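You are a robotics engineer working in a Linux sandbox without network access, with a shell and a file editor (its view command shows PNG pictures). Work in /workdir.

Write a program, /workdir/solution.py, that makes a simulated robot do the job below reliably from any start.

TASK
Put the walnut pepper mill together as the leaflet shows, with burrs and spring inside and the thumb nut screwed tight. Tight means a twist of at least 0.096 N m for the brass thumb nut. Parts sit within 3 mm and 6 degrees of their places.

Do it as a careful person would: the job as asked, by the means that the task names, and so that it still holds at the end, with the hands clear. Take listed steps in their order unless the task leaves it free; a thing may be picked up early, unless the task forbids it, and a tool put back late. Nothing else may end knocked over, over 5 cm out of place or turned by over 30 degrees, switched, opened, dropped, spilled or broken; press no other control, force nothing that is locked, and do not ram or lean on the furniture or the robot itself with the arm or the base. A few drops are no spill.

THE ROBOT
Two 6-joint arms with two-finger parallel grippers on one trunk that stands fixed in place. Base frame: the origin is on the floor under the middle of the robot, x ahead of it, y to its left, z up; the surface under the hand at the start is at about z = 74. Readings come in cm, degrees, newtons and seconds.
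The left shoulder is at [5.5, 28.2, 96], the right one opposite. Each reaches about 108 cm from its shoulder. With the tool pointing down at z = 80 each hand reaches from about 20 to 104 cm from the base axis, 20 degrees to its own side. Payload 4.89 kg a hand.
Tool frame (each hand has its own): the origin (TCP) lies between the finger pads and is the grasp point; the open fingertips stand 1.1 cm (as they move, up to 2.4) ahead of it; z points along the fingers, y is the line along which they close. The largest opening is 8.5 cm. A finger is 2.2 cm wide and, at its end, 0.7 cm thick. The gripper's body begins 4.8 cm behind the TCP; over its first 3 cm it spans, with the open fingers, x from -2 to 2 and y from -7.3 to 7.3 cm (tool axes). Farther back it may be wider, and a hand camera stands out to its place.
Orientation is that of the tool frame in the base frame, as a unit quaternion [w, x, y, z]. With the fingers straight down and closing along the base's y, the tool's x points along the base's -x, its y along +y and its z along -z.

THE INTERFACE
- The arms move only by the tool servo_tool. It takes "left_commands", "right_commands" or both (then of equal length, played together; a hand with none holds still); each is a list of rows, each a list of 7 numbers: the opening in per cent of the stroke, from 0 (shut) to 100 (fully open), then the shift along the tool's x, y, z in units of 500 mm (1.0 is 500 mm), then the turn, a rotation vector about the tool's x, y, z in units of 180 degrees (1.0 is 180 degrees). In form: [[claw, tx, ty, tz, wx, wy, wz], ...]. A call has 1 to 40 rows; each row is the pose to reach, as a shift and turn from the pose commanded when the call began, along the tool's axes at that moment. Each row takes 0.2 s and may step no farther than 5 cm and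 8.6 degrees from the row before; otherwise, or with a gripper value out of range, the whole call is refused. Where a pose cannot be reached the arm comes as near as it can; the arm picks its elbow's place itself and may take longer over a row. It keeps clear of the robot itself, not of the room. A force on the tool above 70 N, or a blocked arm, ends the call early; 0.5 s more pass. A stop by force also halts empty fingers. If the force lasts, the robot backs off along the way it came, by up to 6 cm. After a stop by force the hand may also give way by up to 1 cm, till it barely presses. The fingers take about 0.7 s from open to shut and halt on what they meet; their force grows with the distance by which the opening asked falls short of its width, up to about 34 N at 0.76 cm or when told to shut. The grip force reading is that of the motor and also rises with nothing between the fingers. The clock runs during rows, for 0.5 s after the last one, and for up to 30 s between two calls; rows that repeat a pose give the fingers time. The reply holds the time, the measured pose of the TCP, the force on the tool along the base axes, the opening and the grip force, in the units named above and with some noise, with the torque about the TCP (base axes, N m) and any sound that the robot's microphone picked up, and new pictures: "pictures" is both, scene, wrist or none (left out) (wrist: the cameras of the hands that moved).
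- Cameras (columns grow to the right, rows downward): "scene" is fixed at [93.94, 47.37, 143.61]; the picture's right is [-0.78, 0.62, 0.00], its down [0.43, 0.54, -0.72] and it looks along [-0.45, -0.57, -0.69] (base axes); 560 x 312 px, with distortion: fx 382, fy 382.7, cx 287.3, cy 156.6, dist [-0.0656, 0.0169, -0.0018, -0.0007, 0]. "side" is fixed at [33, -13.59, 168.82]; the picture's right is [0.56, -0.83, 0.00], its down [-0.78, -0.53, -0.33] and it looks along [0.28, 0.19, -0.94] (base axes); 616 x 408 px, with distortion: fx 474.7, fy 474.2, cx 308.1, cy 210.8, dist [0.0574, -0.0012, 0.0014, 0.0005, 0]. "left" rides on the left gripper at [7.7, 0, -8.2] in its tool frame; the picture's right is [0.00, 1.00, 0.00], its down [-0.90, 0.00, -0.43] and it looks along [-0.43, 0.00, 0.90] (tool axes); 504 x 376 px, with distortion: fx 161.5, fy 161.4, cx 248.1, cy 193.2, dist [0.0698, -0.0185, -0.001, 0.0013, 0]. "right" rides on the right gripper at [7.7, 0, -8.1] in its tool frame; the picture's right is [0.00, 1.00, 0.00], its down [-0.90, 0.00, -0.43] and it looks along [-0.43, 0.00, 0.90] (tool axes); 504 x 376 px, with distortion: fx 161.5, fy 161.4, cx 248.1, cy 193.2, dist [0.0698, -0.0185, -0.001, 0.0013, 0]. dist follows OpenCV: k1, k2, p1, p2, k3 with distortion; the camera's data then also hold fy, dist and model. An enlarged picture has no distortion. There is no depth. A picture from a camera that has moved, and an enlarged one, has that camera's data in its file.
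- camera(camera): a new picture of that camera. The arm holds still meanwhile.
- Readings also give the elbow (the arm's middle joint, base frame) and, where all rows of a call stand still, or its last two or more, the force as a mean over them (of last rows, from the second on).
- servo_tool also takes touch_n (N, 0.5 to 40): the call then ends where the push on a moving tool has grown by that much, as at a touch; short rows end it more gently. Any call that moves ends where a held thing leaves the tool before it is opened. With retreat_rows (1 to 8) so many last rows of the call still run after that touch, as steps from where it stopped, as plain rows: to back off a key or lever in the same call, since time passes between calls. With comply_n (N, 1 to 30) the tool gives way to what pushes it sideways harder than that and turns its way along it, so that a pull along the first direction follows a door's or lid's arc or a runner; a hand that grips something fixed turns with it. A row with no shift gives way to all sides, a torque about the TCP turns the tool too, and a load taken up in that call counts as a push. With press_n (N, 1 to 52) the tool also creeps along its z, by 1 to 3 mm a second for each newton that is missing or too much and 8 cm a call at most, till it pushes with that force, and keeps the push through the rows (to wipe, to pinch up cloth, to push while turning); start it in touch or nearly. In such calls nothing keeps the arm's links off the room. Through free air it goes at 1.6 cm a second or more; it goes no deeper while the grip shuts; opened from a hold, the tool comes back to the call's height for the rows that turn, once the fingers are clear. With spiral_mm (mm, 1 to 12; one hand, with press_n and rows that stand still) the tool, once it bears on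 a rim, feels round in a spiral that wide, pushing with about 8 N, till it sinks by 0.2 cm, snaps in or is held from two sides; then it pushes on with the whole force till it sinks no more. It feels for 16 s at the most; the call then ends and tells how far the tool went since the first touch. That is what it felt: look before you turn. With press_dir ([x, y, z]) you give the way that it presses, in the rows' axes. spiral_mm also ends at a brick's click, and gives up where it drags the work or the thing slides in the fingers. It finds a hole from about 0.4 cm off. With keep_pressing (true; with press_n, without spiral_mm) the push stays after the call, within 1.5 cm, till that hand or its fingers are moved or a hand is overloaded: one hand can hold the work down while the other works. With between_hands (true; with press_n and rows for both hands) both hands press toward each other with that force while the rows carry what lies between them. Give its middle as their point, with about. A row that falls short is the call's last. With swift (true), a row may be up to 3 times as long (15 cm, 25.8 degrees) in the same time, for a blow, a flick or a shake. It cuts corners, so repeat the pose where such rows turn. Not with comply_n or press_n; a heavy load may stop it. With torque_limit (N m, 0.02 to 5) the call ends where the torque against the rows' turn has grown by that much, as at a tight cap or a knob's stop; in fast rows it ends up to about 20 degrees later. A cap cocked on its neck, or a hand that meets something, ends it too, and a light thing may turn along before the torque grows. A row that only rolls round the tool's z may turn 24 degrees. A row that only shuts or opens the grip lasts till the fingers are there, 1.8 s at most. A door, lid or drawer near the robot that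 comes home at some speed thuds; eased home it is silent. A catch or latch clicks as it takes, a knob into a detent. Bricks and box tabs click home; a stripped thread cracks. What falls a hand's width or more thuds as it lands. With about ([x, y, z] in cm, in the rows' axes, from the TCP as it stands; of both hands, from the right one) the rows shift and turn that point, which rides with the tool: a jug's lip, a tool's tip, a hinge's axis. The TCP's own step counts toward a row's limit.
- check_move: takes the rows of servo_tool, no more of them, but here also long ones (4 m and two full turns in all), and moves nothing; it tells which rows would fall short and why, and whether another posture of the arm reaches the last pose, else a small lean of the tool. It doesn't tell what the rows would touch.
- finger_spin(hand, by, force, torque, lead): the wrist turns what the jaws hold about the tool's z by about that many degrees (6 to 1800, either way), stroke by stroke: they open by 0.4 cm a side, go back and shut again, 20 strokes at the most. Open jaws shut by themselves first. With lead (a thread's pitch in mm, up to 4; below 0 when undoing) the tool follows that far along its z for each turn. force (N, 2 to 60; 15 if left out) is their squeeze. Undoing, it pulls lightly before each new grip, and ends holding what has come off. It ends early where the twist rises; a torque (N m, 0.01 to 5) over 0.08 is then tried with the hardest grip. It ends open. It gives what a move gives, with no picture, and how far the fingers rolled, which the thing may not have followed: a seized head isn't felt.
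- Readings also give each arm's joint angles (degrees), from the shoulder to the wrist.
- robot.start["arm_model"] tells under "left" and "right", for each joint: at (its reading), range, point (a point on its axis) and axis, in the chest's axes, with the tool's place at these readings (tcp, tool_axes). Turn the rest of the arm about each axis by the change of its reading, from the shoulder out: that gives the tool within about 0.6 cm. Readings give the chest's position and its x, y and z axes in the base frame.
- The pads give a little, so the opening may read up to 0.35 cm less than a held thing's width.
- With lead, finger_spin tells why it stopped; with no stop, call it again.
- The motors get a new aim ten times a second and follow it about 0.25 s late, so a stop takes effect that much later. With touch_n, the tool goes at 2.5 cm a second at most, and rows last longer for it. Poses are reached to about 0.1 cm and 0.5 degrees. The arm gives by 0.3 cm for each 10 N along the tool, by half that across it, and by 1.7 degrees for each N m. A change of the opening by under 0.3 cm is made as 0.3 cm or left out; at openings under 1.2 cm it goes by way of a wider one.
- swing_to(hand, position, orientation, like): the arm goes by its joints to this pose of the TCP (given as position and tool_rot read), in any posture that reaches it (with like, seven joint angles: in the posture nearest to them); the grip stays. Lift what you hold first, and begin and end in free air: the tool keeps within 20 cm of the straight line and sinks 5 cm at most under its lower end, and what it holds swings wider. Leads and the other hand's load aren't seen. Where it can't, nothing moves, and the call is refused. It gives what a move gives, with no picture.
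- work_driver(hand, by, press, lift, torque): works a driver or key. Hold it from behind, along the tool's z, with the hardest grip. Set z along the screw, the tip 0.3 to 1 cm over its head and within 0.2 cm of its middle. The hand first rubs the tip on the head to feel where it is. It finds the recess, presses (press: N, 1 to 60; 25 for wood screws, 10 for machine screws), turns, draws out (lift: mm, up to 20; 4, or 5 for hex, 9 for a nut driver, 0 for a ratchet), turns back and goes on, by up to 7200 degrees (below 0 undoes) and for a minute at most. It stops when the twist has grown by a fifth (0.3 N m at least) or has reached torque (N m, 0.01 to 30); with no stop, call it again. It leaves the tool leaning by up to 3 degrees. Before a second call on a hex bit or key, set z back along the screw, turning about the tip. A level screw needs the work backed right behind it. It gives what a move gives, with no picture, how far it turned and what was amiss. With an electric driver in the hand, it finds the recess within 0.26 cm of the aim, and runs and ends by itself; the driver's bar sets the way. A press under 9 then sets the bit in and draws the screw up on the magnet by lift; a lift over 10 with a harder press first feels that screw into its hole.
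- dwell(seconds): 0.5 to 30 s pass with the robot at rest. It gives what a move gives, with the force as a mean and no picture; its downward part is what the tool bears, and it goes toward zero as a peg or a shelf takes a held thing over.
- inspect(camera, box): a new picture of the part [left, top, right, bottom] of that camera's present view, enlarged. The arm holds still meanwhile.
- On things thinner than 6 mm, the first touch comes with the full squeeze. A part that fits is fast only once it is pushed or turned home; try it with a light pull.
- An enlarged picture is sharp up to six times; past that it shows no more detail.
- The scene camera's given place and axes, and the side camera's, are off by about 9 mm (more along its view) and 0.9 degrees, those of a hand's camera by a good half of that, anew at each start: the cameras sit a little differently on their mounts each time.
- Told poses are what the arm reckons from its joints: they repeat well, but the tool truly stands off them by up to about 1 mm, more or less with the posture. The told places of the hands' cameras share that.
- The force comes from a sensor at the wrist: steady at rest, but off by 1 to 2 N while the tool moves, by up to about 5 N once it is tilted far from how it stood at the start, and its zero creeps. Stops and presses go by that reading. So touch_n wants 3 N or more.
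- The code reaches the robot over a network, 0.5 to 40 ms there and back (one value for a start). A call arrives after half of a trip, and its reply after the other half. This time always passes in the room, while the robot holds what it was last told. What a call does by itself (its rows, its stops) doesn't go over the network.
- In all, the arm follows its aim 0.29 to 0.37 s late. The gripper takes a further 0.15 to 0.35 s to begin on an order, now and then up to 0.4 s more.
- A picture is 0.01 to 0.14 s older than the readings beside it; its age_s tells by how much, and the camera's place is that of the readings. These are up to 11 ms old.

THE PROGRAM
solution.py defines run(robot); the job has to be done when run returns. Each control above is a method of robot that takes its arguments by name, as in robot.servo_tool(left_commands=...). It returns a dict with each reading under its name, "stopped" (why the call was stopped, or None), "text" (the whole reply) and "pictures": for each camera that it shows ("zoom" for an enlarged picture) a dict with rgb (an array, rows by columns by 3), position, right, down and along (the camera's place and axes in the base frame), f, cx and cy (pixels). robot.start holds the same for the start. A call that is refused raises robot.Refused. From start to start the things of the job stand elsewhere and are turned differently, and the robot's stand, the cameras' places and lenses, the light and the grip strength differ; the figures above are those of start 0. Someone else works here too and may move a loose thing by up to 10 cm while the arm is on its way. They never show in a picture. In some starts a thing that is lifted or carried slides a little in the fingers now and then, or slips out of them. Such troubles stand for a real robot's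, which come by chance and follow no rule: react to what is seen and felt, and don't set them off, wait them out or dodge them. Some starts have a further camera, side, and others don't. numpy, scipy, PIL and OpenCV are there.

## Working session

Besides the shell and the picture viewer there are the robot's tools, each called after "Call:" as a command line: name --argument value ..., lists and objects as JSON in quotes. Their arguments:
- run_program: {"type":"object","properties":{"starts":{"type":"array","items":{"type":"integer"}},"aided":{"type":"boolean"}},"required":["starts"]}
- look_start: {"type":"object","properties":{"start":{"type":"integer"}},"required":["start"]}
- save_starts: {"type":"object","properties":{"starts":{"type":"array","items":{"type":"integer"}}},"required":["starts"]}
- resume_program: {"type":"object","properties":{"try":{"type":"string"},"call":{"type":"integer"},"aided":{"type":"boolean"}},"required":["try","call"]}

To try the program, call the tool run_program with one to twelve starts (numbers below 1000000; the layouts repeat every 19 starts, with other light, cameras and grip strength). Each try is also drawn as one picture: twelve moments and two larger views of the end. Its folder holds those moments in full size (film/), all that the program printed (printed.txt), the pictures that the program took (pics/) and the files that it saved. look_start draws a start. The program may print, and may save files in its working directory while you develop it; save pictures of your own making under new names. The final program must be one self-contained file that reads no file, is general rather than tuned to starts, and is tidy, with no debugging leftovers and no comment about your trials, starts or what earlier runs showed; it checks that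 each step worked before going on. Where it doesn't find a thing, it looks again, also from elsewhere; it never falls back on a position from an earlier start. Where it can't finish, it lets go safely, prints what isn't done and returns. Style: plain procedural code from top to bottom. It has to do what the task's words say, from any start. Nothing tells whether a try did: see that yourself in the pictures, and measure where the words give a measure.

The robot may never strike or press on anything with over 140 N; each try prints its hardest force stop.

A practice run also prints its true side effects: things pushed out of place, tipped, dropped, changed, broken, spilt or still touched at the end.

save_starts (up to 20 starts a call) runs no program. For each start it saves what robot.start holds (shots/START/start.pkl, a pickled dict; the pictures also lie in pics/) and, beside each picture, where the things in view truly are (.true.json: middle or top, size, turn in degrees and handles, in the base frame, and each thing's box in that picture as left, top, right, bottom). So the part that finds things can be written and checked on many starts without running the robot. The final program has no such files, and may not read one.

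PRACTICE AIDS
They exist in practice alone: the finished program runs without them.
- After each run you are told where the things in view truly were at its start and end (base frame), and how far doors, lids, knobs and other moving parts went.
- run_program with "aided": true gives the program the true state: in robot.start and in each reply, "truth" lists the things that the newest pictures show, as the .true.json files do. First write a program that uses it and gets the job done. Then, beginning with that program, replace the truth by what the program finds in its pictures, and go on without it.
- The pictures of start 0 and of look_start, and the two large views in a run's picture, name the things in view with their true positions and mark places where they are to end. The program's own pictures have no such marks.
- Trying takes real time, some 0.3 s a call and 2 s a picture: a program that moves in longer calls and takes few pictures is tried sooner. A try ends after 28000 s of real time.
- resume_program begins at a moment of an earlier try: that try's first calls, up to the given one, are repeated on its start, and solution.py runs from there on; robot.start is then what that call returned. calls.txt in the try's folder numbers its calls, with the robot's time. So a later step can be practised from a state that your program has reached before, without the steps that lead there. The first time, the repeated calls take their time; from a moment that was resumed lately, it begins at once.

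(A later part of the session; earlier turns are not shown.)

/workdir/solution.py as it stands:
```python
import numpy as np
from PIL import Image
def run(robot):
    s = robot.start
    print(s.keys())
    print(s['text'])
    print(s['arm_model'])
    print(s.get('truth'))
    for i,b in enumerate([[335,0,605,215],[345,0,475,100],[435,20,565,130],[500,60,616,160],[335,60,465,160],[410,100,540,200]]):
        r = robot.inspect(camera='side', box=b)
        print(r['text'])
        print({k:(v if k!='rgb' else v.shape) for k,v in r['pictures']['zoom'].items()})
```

View /workdir/pics/all_scene.png

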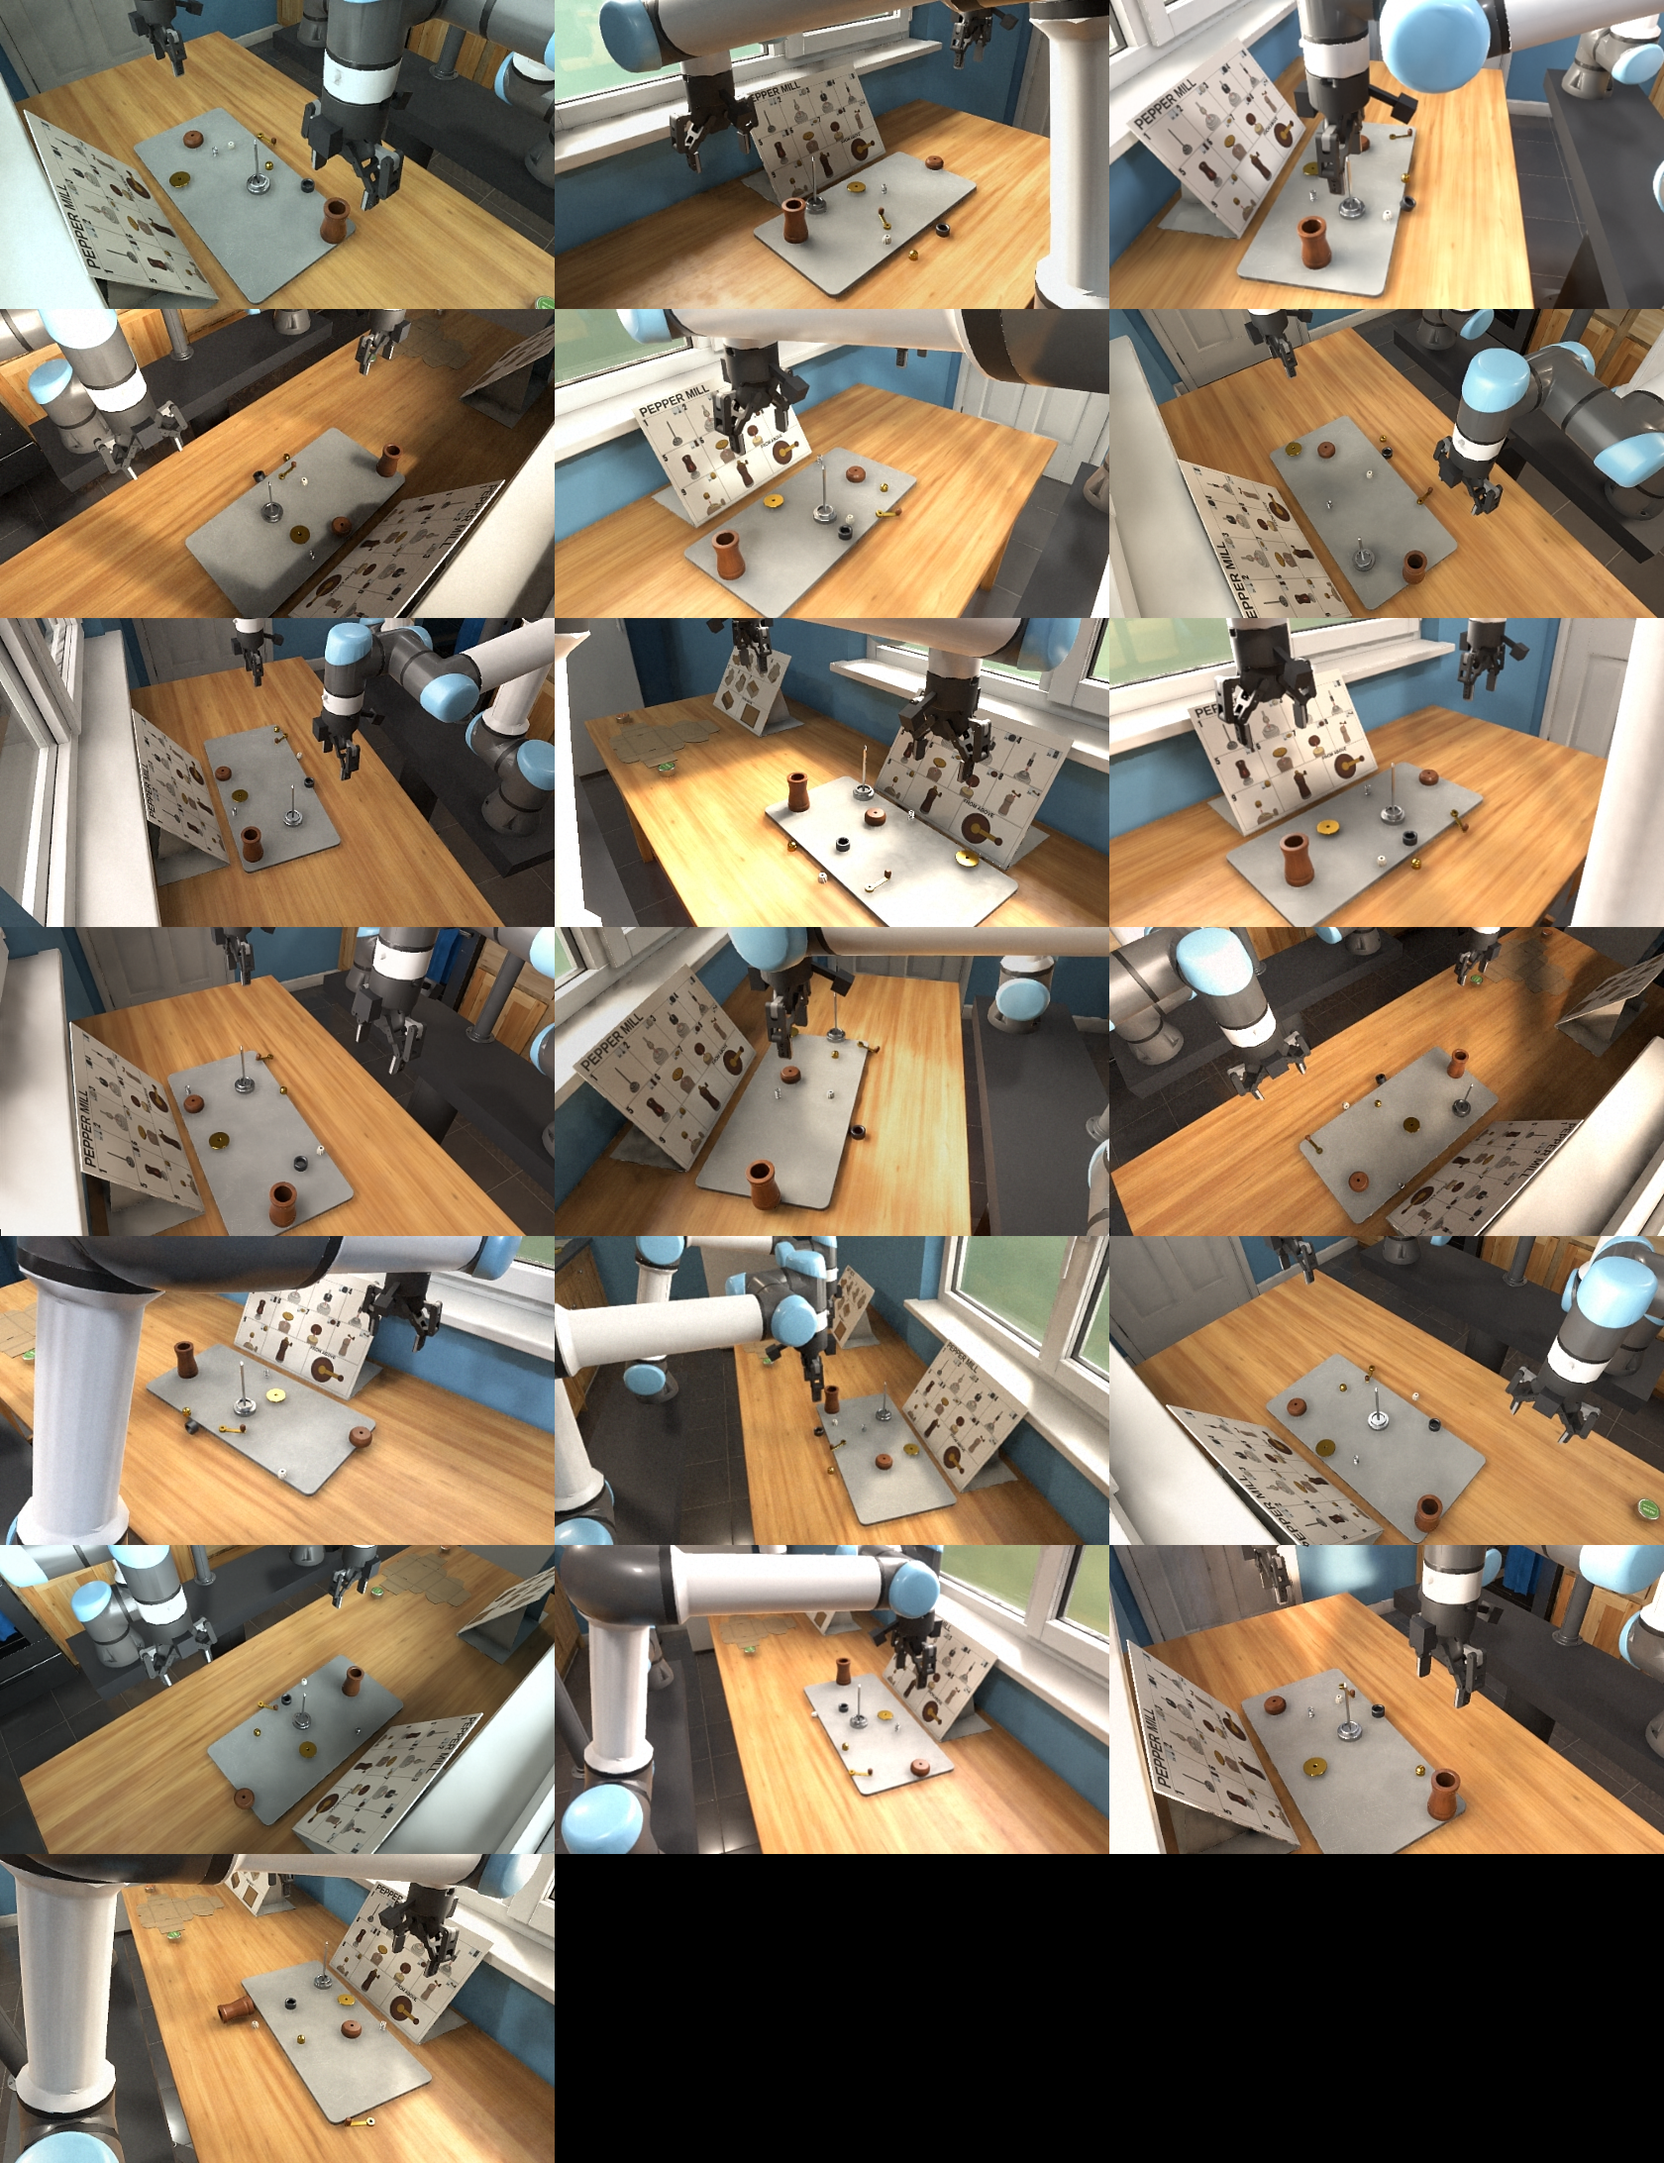

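```bash
mkdir -p /workdir/dev; cd /workdir/dev; cat > lib0.py <<'EOF'
import numpy as np, cv2, pickle
from scipy.spatial.transform import Rotation as Rot
np.set_printoptions(precision=3, suppress=True, linewidth=160)
G = {}
def init(robot):
    G['robot']=robot; G['r']=robot.start; G['n']=0
    G['grip']={h: float(np.clip(robot.start[h+'_grip_width']/8.5*100,0,100)) for h in ('left','right')}
    G['truth']={}
    note(robot.start)
def note(r):
    if 'left_position' in r: G['r']=r
    for t in r.get('truth',[]) or []: G['truth'][t['name']]=t
    return r
def pose(h, r=None):
    r = r or G['r']
    q=r[h+'_tool_rot']
    return np.array(r[h+'_position'],float), Rot.from_quat([q[1],q[2],q[3],q[0]]).as_matrix()
def rv(v): return Rot.from_rotvec(np.radians(v)).as_matrix()
DOWN=np.diag([-1.,1,-1])
def ori(az, tilt=0):
    return rv([0,0,az])@rv([0,-tilt,0])@DOWN
def rows_to(h,p,R,grip=None,step=4.0,turn=8.0,hold=0):
    p0,R0=pose(h)
    d=R0.T@(np.array(p)-p0); w=np.degrees(Rot.from_matrix(R0.T@R).as_rotvec())
    n=int(max(1,np.ceil(np.linalg.norm(d)/step),np.ceil(np.linalg.norm(w)/turn)))
    g=G['grip'][h] if grip is None else grip
    G['grip'][h]=g
    rows=[[g,*(d*k/n/50),*(w*k/n/180)] for k in range(1,n+1)]
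    return rows+[rows[-1]]*hold
def move(h,p,R=None,grip=None,step=4.0,turn=8.0,hold=0,**kw):
    if R is None: R=pose(h)[1]
    while True:
        rows=rows_to(h,p,R,grip,step,turn,hold)
        r=note(G['robot'].servo_tool(**{h+'_commands':[[float(x) for x in a] for a in rows[:40]]},**kw))
        if len(rows)<=40 or r['stopped']: break
    p1,R1=pose(h)
    print('move',h,'to',np.array(p),'err',p1-p,'rot',np.degrees(Rot.from_matrix(R1@R.T).as_rotvec()),'F',r[h+'_ft_force'],'w',r[h+'_grip_width'],'stop',r['stopped'],'t',r['time'])
    return r
CAMP=np.array([7.7,0,-8.15])
def proj(pic,P):
    d=np.array(P)-pic['position']
    return np.array([pic['cx']+pic['f']*(d@pic['right'])/(d@pic['along']), pic['cy']+pic['f']*(d@pic['down'])/(d@pic['along'])])
def zoom(cam,P,size,name=None):
    if cam in('left','right'):
        p,R=pose(cam)
        pic=dict(position=p+R@CAMP,right=R@[0,1,0],down=R@[-.903,0,-.43],along=R@[-.43,0,.903],f=161.5,cx=248.1,cy=193.2)
        W,H=504,376
    else:
        pic=G['robot'].start['pictures'][cam]; H,W=pic['rgb'].shape[:2]
    u=proj(pic,P); z=(np.array(P)-pic['position'])@pic['along']
    h=max(pic['f']*size/2/z,H/12); w=h*W/H
    u=np.clip(u,[w,h],[W-w,H-h])
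    r=note(G['robot'].inspect(camera=cam,box=[int(round(x)) for x in (u[0]-w,u[1]-h,u[0]+w,u[1]+h)]))
    z=r['pictures']['zoom']
    z['tool']={k:pose(k) for k in('left','right')}; z['cam']=cam; z['truth']=dict(G['truth'])
    G['n']+=1
    name=name or 'z%03d'%G['n']
    pickle.dump(z,open(name+'.pkl','wb'))
    return z
EOF
cat > mk.sh <<'EOF'
#!/bin/bash
cd /workdir/dev; cat "$@" > ../solution.py
EOF
chmod +x mk.sh
cat > e1.py <<'EOF'
def run(robot):
    init(robot)
    T=G['truth']
    for n in ['white cone burr','steel spring','brass thumb nut','brass crank','walnut mill head','brass bearing disc']:
        c=np.array(T[n]['centre'])
        move('right',[c[0],c[1],96],ori(0))
        move('right',c+[7.7,0,5] if c[0]<62 else c+[5,0,5],ori(0))
        r=note(robot.camera(camera='right'))
        zoom('right',c,max(T[n]['size'])*1.3,n.replace(' ','_')+'_top')
        move('right',c+[0,0,4],ori(0))
        zoom('right',c,max(T[n]['size'])*1.3,n.replace(' ','_')+'_obl')
        move('right',[c[0],c[1],96],ori(0))
    print(r['text'])
    print({k:v for k,v in r['pictures']['right'].items() if k!='rgb'})
    move('right',[60,-30,100],ori(0))
    for n in ['grey ring burr','walnut barrel','mill foot']:
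        c=np.array(T[n]['centre']); c[2]=T[n]['foot_top_z'][1]
        move('left',[c[0],c[1],98],ori(0))
        move('left',c+[7.7,0,5],ori(0))
        zoom('left',c,max(T[n]['size'][:2])*1.3,n.replace(' ','_')+'_top')
        move('left',c+[0,0,4],ori(0))
        zoom('left',c,max(T[n]['size'][:2])*1.3,n.replace(' ','_')+'_obl')
        zoom('left',[c[0],c[1],76],max(T[n]['size'][:2])*1.3,n.replace(' ','_')+'_obl2')
        move('left',[c[0],c[1],98],ori(0))
EOF
./mk.sh lib0.py e1.py
```

```text
(no output)
```

Call:
run_program --starts '[0]' --aided true

```text
start 0: the program ran to its end; ended at 53 s after 64 calls; force stops 2, the hardest at 78 N; side effects: none; picture: runs/003_start0/film.png
truly, at the start (base frame, cm): mill foot middle [61.8, -2.1, 82.6], turned 85.0 degrees; white cone burr middle [59.4, -17.4, 76.0], turned -50.0 degrees; grey ring burr middle [53.1, 5.6, 76.1], turned 170.0 degrees; steel spring middle [64.0, -17.7, 76.4], turned -45.0 degrees; walnut barrel middle [57.3, 18.5, 79.6], turned 161.0 degrees; brass bearing disc middle [75.5, -15.3, 75.7], turned -63.0 degrees; walnut mill head middle [66.0, -25.6, 76.4], turned -66.0 degrees; brass crank middle [49.6, -15.1, 75.1], turned 100.0 degrees; brass thumb nut middle [56.1, -5.4, 76.1], turned -23.0 degrees; grey plastic board middle [65.8, -7.0, 74.6], turned -90.0 degrees; pepper mill leaflet middle [92.7, -5.8, 87.3], turned -92.0 degrees
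truly, at the end (base frame, cm): mill foot middle [60.1, -5.3, 82.6], turned 49.0 degrees; white cone burr middle [59.4, -17.4, 76.0], turned -50.0 degrees; grey ring burr middle [53.1, 5.6, 76.1], turned 170.0 degrees; steel spring middle [64.0, -17.7, 76.4], turned -45.0 degrees; walnut barrel middle [57.3, 18.5, 79.6], turned 161.0 degrees; brass bearing disc middle [75.5, -15.3, 75.7], turned -63.0 degrees; walnut mill head middle [66.0, -25.6, 76.4], turned -66.0 degrees; brass crank middle [49.6, -15.1, 75.1], turned 100.0 degrees; brass thumb nut middle [55.6, -5.3, 76.1], turned -21.0 degrees; grey plastic board middle [65.8, -7.0, 74.6], turned -90.0 degrees; pepper mill leaflet middle [92.7, -5.8, 87.3], turned -92.0 degrees
rr [ 0.01 -0.06  0.04] rot [ 0.115  0.229 -0.115] F [-0.2, 0.0, 0.2] w 8.51 stop None t 28.4
move right to [ 75.5 -15.3  96. ] err [ 0.    0.02 -0.01] rot [0.    0.344 0.   ] F [0.2, -1.1, 0.5] w 8.51 stop None t 30.0
move right to [ 80.5 -15.3  80.7] err [ 0.08 -0.02  0.07] rot [-0.229 -0.115  0.   ] F [0.8, 0.3, 0.5] w 8.51 stop None t 31.6
move right to [ 75.5 -15.3  79.7] err [ 0.02 -0.03 -0.04] rot [ 0.115 -0.229 -0.115] F [0.2, -0.6, 0.3] w 8.51 stop None t 32.7
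move right to [ 75.5 -15.3  96. ] err [-0.02  0.03 -0.02] rot [ 0.115 -0.115  0.   ] F [-0.4, -0.4, 0.0] w 8.51 stop None t 34.4
taken
{'position': array([ 72.84, -15.25,  88.85]), 'right': array([ 0.001,  1.   , -0.005]), 'down': array([0.902, 0.001, 0.432]), 'along': array([ 0.432, -0.005, -0.902]), 'f': 161.5, 'cx': 248.1, 'cy': 193.2, 'fy': 161.4, 'dist': array([ 0.07 , -0.018, -0.001,  0.001,  0.   ]), 'model': 'radial', 'age_s': 0.046}
move right to [ 60 -30 100] err [ 0.03 -0.01  0.07] rot [ 0.344 -0.229  0.   ] F [-0.4, -1.1, 0.9] w 8.51 stop None t 36.3
move left to [53.1  5.6 98. ] err [0.01 0.   0.  ] rot [0.115 0.    0.   ] F [-0.2, 0.7, -0.4] w 8.51 stop None t 38.3
move left to [60.8  5.6 82. ] err [-0.01 -0.07  0.  ] rot [0.    0.115 0.   ] F [0.0, -0.4, 0.6] w 8.51 stop None t 40.0
move left to [53.1  5.6 81. ] err [0.01 0.01 0.01] rot [ 0.    -0.229  0.   ] F [0.3, -0.2, 0.1] w 8.51 stop None t 41.1
move left to [53.1  5.6 98. ] err [ 0.04  0.09 -0.01] rot [-0.115 -0.115  0.   ] F [0.1, -0.1, -0.6] w 8.51 stop None t 42.7
move left to [57.3 18.5 98. ] err [-0.02 -0.02  0.  ] rot [-0.229  0.     0.   ] F [-0.6, 0.0, 0.4] w 8.51 stop None t 44.2
move left to [65.  18.5 89. ] err [-0.04  0.02 -0.09] rot [0.115 0.229 0.   ] F [-0.2, -0.3, 0.1] w 8.51 stop None t 45.5
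move left to [57.3 18.5 88. ] err [0.   0.06 0.06] rot [0. 0. 0.] F [-0.2, 0.1, -0.4] w 8.51 stop None t 46.5
move left to [57.3 18.5 98. ] err [ 0.01 -0.09 -0.02] rot [0.    0.115 0.   ] F [-0.6, -0.1, -0.3] w 8.51 stop None t 47.8
move left to [60.1 -5.3 98. ] err [-0.01  0.03 -0.03] rot [ 0.229 -0.115  0.115] F [0.1, 0.5, -0.4] w 8.51 stop None t 49.7
move left to [67.8 -5.3 94.9] err [ 0.01 -0.02 -0.03] rot [0.115 0.    0.115] F [-0.4, 0.1, -0.4] w 8.51 stop None t 51.0
move left to [60.1 -5.3 93.9] err [-0.04  0.07  0.07] rot [-0.458 -0.115 -0.458] F [-0.3, -0.1, -0.4] w 8.51 stop None t 52.0
move left to [60.1 -5.3 98. ] err [ 0.05 -0.07 -0.07] rot [0.229 0.115 0.115] F [0.2, 0.3, -0.4] w 8.51 stop None t 53.1
```

```bash
cd /workdir; ls runs/003_start0 runs/003_start0/pics | head -80; grep -n "stop [^N]" runs/003_start0/printed.txt; cat > dev/sheet.py <<'EOF'
import sys,pickle,glob
from PIL import Image, ImageDraw
def sheet(files,out,cols=3,scale=1.0):
    ims=[]
    for f in files:
        m=Image.fromarray(pickle.load(open(f,'rb'))['rgb']) if f.endswith('.pkl') else Image.open(f).convert('RGB')
        if scale!=1: m=m.resize((int(m.width*scale),int(m.height*scale)),Image.LANCZOS)
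        ImageDraw.Draw(m).text((4,4),f.split('/')[-1],fill=(255,0,255))
        ims.append(m)
    w=max(m.width for m in ims);h=max(m.height for m in ims)
    W=Image.new('RGB',(w*cols,h*((len(ims)+cols-1)//cols)))
    for i,m in enumerate(ims): W.paste(m,((i%cols)*w,(i//cols)*h))
    W.save(out)
if __name__=='__main__':
    sheet(sys.argv[4:],sys.argv[1],int(sys.argv[2]),float(sys.argv[3]))
EOF
python3 dev/sheet.py pics/s.png 4 0.85 runs/003_start0/*.pkl
```

```text
runs/003_start0:
brass_bearing_disc_obl.pkl
brass_bearing_disc_top.pkl
brass_crank_obl.pkl
brass_crank_top.pkl
brass_thumb_nut_obl.pkl
brass_thumb_nut_top.pkl
calls.txt
film
film.png
grey_ring_burr_obl.pkl
grey_ring_burr_obl2.pkl
grey_ring_burr_top.pkl
mill_foot_obl.pkl
mill_foot_obl2.pkl
mill_foot_top.pkl
pics
printed.txt
solution.py
steel_spring_obl.pkl
steel_spring_top.pkl
walnut_barrel_obl.pkl
walnut_barrel_obl2.pkl
walnut_barrel_top.pkl
walnut_mill_head_obl.pkl
walnut_mill_head_top.pkl
white_cone_burr_obl.pkl
white_cone_burr_top.pkl

runs/003_start0/pics:
000_left.json
000_left.png
000_right.json
000_right.png
000_scene.json
000_scene.png
000_side.json
000_side.png
003_right.json
003_right.png
004_zoom.json
004_zoom.png
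006_zoom.json
006_zoom.png
011_right.json
011_right.png
012_zoom.json
012_zoom.png
014_zoom.json
014_zoom.png
019_right.json
019_right.png
020_zoom.json
020_zoom.png
022_zoom.json
022_zoom.png
027_right.json
027_right.png
028_zoom.json
028_zoom.png
030_zoom.json
030_zoom.png
035_right.json
035_right.png
036_zoom.json
036_zoom.png
038_zoom.json
038_zoom.png
043_right.json
043_right.png
044_zoom.json
044_zoom.png
046_zoom.json
046_zoom.png
053_zoom.json
053_zoom.png
055_zoom.json
055_zoom.png
056_zoom.json
056_zoom.png
10:move right to [63.8 -5.4 81.1] err [-0.99  0.32  3.54] rot [ 1.26  -0.344  0.229] F [-0.1, -1.0, 0.5] w 8.51 stop stopped in row 5 (right hand): the force on the tool passed its limit at 70 N (the readings are from after the stop); the commanded pose is now the measured one t 14.1
11:move right to [56.1 -5.4 80.1] err [1.15 0.65 3.8 ] rot [ 4.013 -2.064  0.688] F [0.4, 0.1, -0.4] w 8.66 stop stopped in row 3 (right hand): the force on the tool passed its limit at 78 N (the readings are from after the stop); the commanded pose is now the measured one t 15.5
```

View /workdir/pics/s.png

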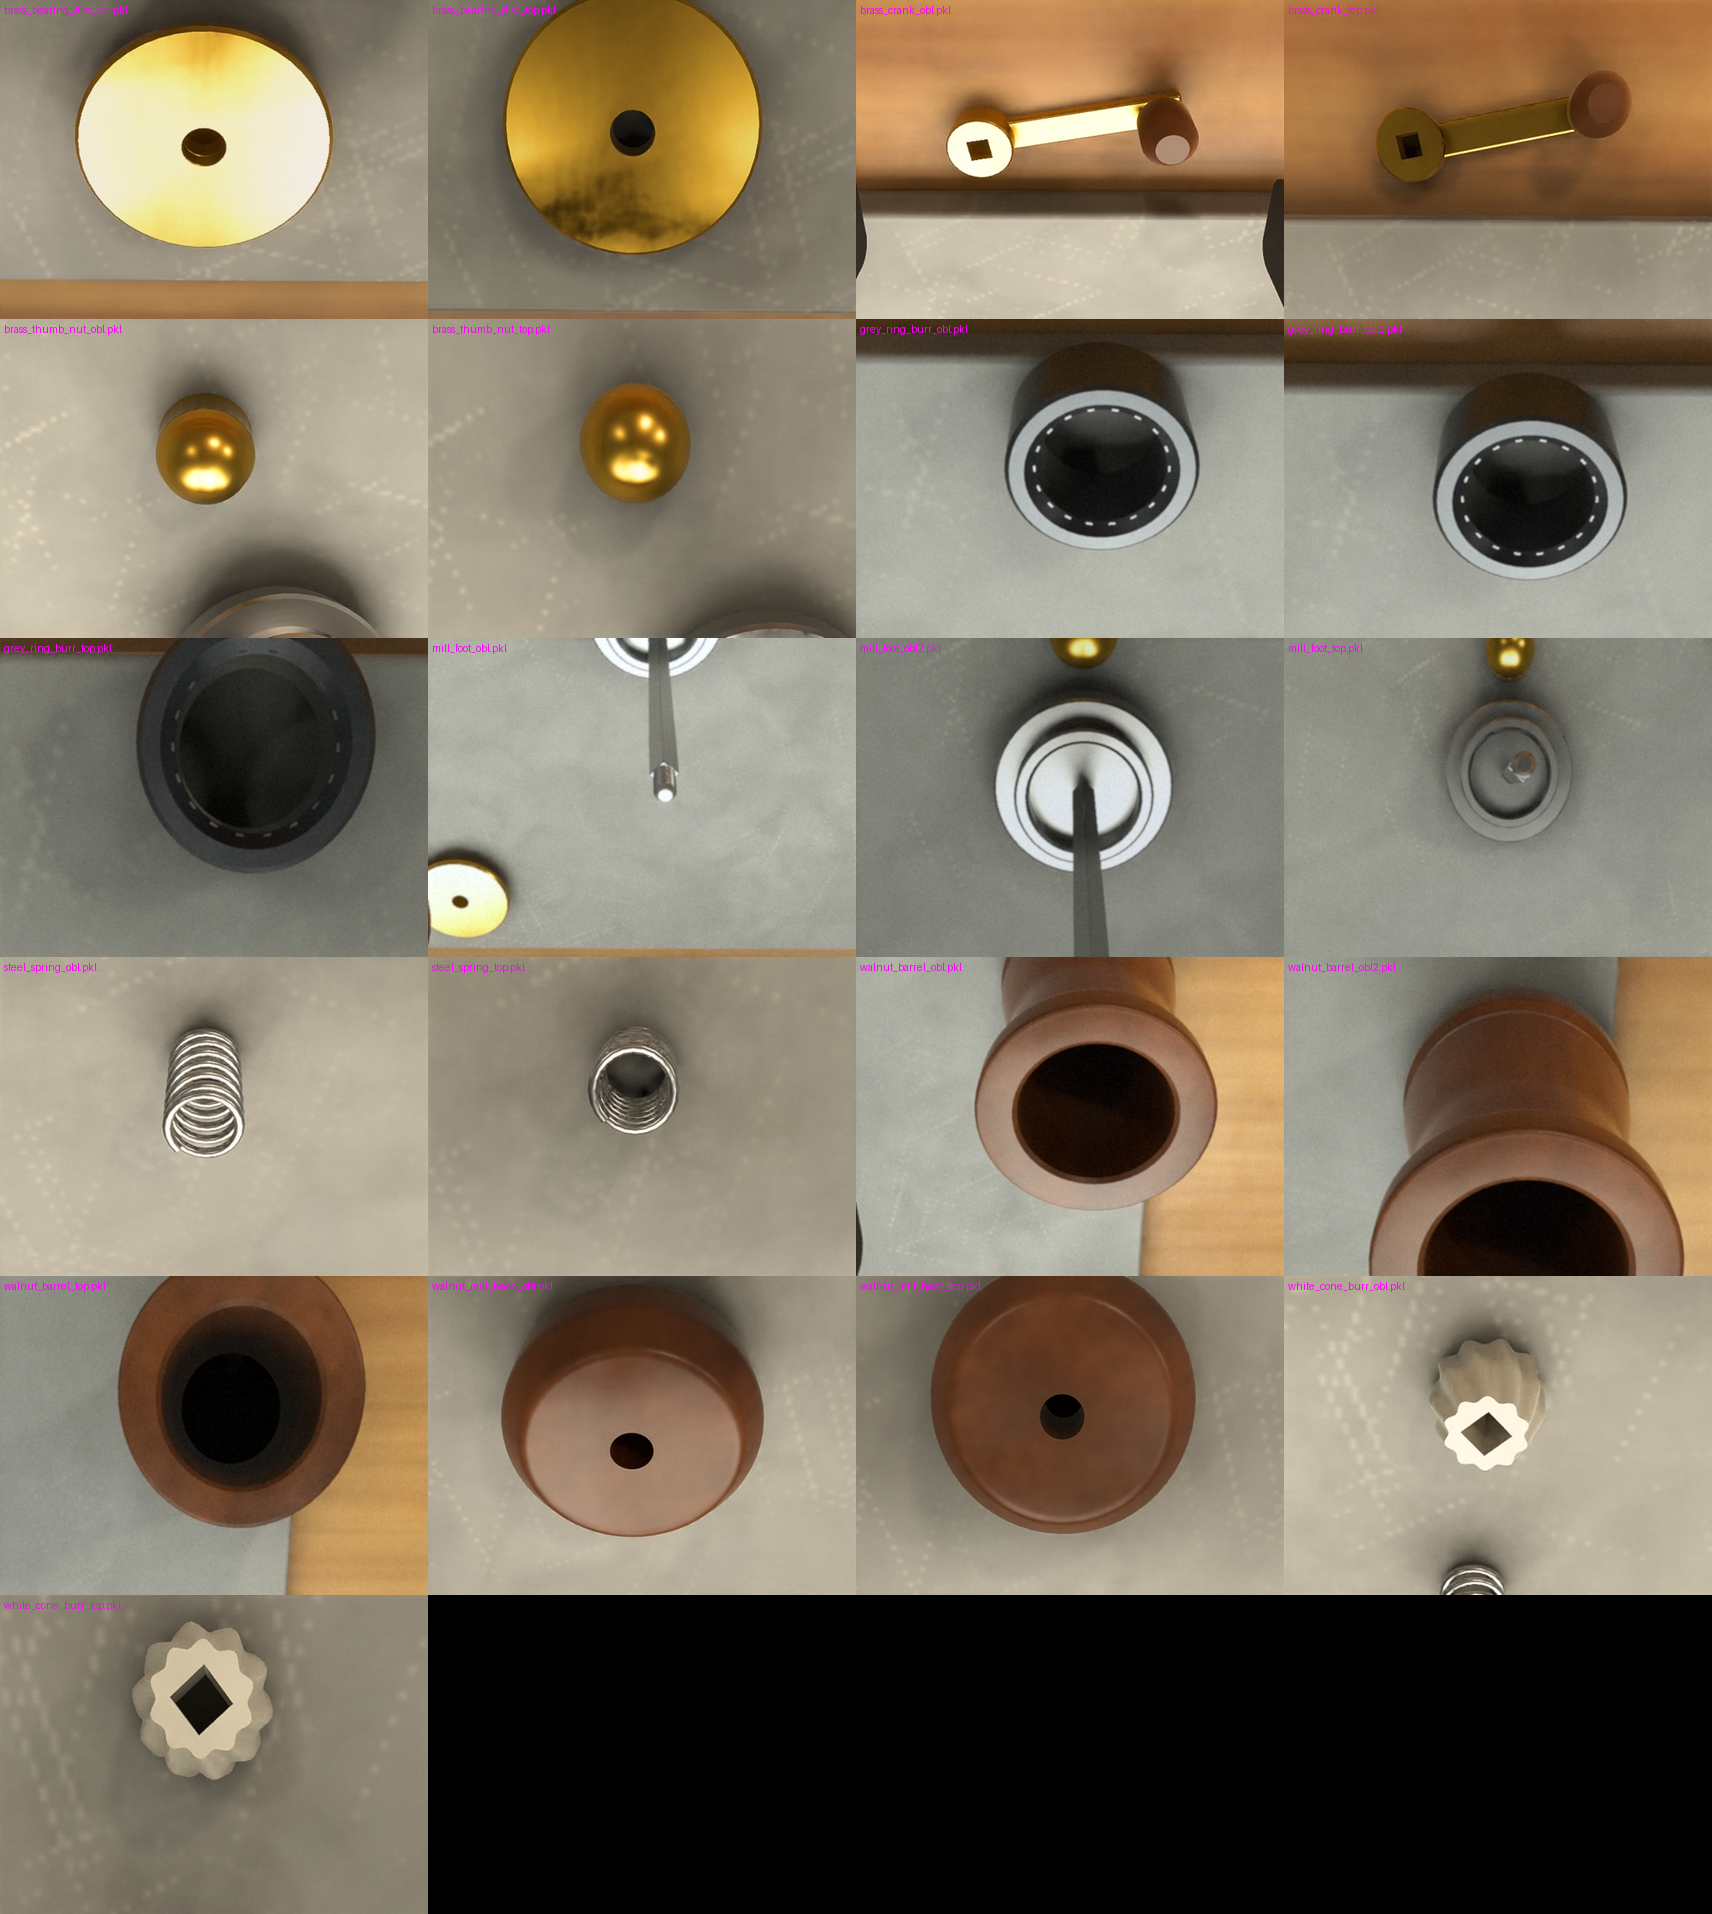

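```bash
cd /workdir/dev; cat >> lib0.py <<'EOF'
def box(cam,b,name):
    r=note(G['robot'].inspect(camera=cam,box=b))
    z=r['pictures']['zoom']
    z['tool']={k:pose(k) for k in('left','right')}; z['cam']=cam; z['truth']=dict(G['truth']); z['box']=b
    z['width']={k:G['r'][k+'_grip_width'] for k in('left','right')}
    pickle.dump(z,open(name+'.pkl','wb'))
    return z
def view(h,P,dist,R,v=-10):
    d=R@rv([0,-25.5-v,0])@[0,0,1]
    return np.array(P)-d*dist-R@CAMP
EOF
cat > e2.py <<'EOF'
def run(robot):
    init(robot)
    T=G['truth']
    for h,o in (('right','left'),('left','right')):
        s=1 if h=='left' else -1
        move(o,[55,-s*45,105],ori(0))
        k=0
        for az,tilt,P,dist in [(0,0,[75,-5,76],36),(0,35,[85,-5,80],38),(-50*s,25,[80,-5,78],38),(-90*s,30,[75,-5,76],40),(40*s,10,[75,-5,76],38),(-130*s,0,[72,-5,76],40),(0,-20,[70,-5,76],36),(-60*s,50,[80,-5,80],45)]:
            R=ori(az,tilt); p=view(h,P,dist,R)
            p[2]=max(p[2],102)
            move(h,p,R,hold=2)
            box(h,[147,70,349,221],'cal_%s_%d'%(h,k)); k+=1
        move(h,[60,s*20,102],ori(0))
        move(h,[60,s*20,102],ori(0),grip=100,hold=3)
        box(h,[110,195,230,285],'fin_%s_a'%h)
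        box(h,[270,195,390,285],'fin_%s_b'%h)
        move(h,[60,s*20,102],ori(0),grip=0,hold=8)
        box(h,[190,190,310,280],'fin_%s_c'%h)
        move(h,[60,s*20,102],ori(0),grip=100,hold=8)
    # gripper from the side
    move('left',[62,30,106],ori(0))
    R=ori(90,90)
    move('right',[62,-35,106],ori(90,0))
    move('right',[62,-15,108],R)
    zoom('right',[62,30,118],34,'grip_side')
    move('left',[62,30,106],ori(-90))
    zoom('right',[62,30,118],34,'grip_back')
    move('left',[62,30,106],ori(-90),grip=25,hold=8)
    zoom('right',[62,30,118],34,'grip_back25')
    move('left',[62,30,106],ori(0),grip=25,hold=2)
    zoom('right',[62,30,118],34,'grip_side25')
    zoom('right',[62,30,108],12,'grip_side25z')
    # shaft
    c=np.array(T['mill foot']['centre'])
    for k,az in enumerate([90,60,45]):
        R=ori(az,75)
        d=rv([0,0,az])@[1,0,0]
        p=np.array([c[0],c[1],94])-d*9.0-R@CAMP
        move('right',p+[0,0,8],R)
        move('right',p,R,hold=2)
        zoom('right',[c[0],c[1],89],2,'tip%d'%k)
        zoom('right',[c[0],c[1],76],5,'foot%d'%k)
        move('right',p+[0,0,8],R)
EOF
./mk.sh lib0.py e2.py
```

```text
(no output)
```

Call:
run_program --starts '[0]' --aided true

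```text
start 0: the program ran to its end; ended at 103 s after 74 calls; force stops 0; side effects: none; picture: runs/004_start0/film.png
truly, at the start (base frame, cm): mill foot middle [61.8, -2.1, 82.6], turned 85.0 degrees; white cone burr middle [59.4, -17.4, 76.0], turned -50.0 degrees; grey ring burr middle [53.1, 5.6, 76.1], turned 170.0 degrees; steel spring middle [64.0, -17.7, 76.4], turned -45.0 degrees; walnut barrel middle [57.3, 18.5, 79.6], turned 161.0 degrees; brass bearing disc middle [75.5, -15.3, 75.7], turned -63.0 degrees; walnut mill head middle [66.0, -25.6, 76.4], turned -66.0 degrees; brass crank middle [49.6, -15.1, 75.1], turned 100.0 degrees; brass thumb nut middle [56.1, -5.4, 76.1], turned -23.0 degrees; grey plastic board middle [65.8, -7.0, 74.6], turned -90.0 degrees; pepper mill leaflet middle [92.7, -5.8, 87.3], turned -92.0 degrees
truly, at the end (base frame, cm): mill foot middle [61.8, -2.1, 82.6], turned 85.0 degrees; white cone burr middle [59.4, -17.4, 76.0], turned -50.0 degrees; grey ring burr middle [53.1, 5.6, 76.1], turned 170.0 degrees; steel spring middle [64.0, -17.7, 76.4], turned -45.0 degrees; walnut barrel middle [57.3, 18.5, 79.6], turned 161.0 degrees; brass bearing disc middle [75.5, -15.3, 75.7], turned -63.0 degrees; walnut mill head middle [66.0, -25.6, 76.4], turned -66.0 degrees; brass crank middle [49.6, -15.1, 75.1], turned 100.0 degrees; brass thumb nut middle [56.1, -5.4, 76.1], turned -23.0 degrees; grey plastic board middle [65.8, -7.0, 74.6], turned -90.0 degrees; pepper mill leaflet middle [92.7, -5.8, 87.3], turned -92.0 degrees
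truly, parts that move: brown gift box right inner wall turns from 90 (shut) to 0 (open) degrees: -0 at the start, -0 to -0 on the way, -0 at the end; brown gift box right wall top turns from 90 (shut) to 0 (open) degrees: -0 at the start, -0 to -0 on the way, -0 at the end; brown gift box right lid wing turns from 90 (shut) to 0 (open) degrees: 0 at the start, 0 to 0 on the way, 0 at the end; brown gift box right back ear turns from 90 (shut) to 0 (open) degrees: 0 at the start, 0 to 0 on the way, 0 at the end; brown gift box right outer wall turns from 90 (shut) to 0 (open) degrees: -0 at the start, -0 to -0 on the way, -0 at the end
t [-0.028  0.318 -0.048] F [-1.1, -0.8, 0.9] w 8.51 stop None t 64.3
move left to [ 60  20 102] err [ 0.13 -0.04 -0.04] rot [ 0.344 -0.458 -0.229] F [0.7, 0.4, -0.3] w 8.51 stop None t 67.0
move left to [ 60  20 102] err [-0.03 -0.04 -0.05] rot [-0.229  0.     0.344] F [0.3, 0.2, -0.3] w 8.51 stop None t 68.4
move left to [ 60  20 102] err [0.02 0.06 0.06] rot [ 0.     0.458 -0.229] F [-0.3, -0.2, 0.0] w 0.0 stop None t 70.9
move left to [ 60  20 102] err [ 0.    0.   -0.04] rot [-0.115 -0.115 -0.229] F [-0.2, -0.1, 0.0] w 8.51 stop None t 73.4
move left to [ 62  30 106] err [-0.11  0.03  0.02] rot [-0.229  0.     0.344] F [0.1, -0.1, -0.5] w 8.51 stop None t 74.7
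move right to [ 62 -35 106] err [ 0.    0.06 -0.06] rot [-0.243  0.081  0.162] F [-0.9, -0.2, 0.1] w 8.51 stop None t 77.7
move right to [ 62 -15 108] err [-0.06 -0.05  0.05] rot [-0.859  0.286 -0.172] F [-0.7, 1.6, -2.1] w 8.51 stop None t 80.9
move left to [ 62  30 106] err [0.01 0.03 0.04] rot [ 0.162  0.162 -0.324] F [0.0, -0.2, -0.2] w 8.51 stop None t 84.0
move left to [ 62  30 106] err [-0.03  0.02 -0.06] rot [ 0.    -0.162  0.405] F [0.1, 0.3, -0.1] w 2.13 stop None t 86.5
move left to [ 62  30 106] err [ 0.02 -0.01  0.  ] rot [0.229 0.    0.   ] F [0.0, 0.1, 0.0] w 2.13 stop None t 90.0
move right to [ 61.8    -1.235 107.328] err [0.02  0.055 0.152] rot [ 0.928 -0.178 -0.034] F [-0.3, 0.8, -1.0] w 8.51 stop None t 91.9
move right to [61.8   -1.235 99.328] err [ 0.06  -0.065 -0.038] rot [ 0.004 -0.291 -0.019] F [-0.4, 0.9, -0.6] w 8.51 stop None t 93.6
move right to [ 61.8    -1.235 107.328] err [-0.05   0.005  0.042] rot [-0.401 -0.015 -0.114] F [-0.1, 0.7, -1.5] w 8.51 stop None t 94.9
move right to [ 62.233  -1.351 107.328] err [ 0.017 -0.019  0.042] rot [0.116 0.188 0.089] F [-0.8, 1.6, -2.3] w 8.51 stop None t 96.3
move right to [62.233 -1.351 99.328] err [ 0.047  0.041 -0.018] rot [0.056 0.153 0.168] F [-1.0, 1.5, -1.8] w 8.51 stop None t 98.0
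move right to [ 62.233  -1.351 107.328] err [-0.023  0.011 -0.048] rot [-0.169 -0.186 -0.143] F [-0.9, 1.2, -2.6] w 8.51 stop None t 99.3
move right to [ 62.412  -1.488 107.328] err [-0.012 -0.032  0.052] rot [0.179 0.217 0.266] F [-1.5, 1.2, -3.3] w 8.51 stop None t 100.4
move right to [62.412 -1.488 99.328] err [-0.042  0.008 -0.018] rot [-0.092 -0.19  -0.369] F [-0.7, 1.8, -2.6] w 8.51 stop None t 102.2
move right to [ 62.412  -1.488 107.328] err [ 0.048 -0.012  0.002] rot [ 0.005 -0.203  0.321] F [-1.2, 1.9, -3.2] w 8.51 stop None t 103.4
```

```bash
cd /workdir; D=runs/004_start0; python3 dev/sheet.py pics/s.png 4 0.9 $D/grip*.pkl $D/tip*.pkl $D/foot*.pkl $D/fin_right*.pkl $D/cal_right_[01].pkl
```

```text
(no output)
```

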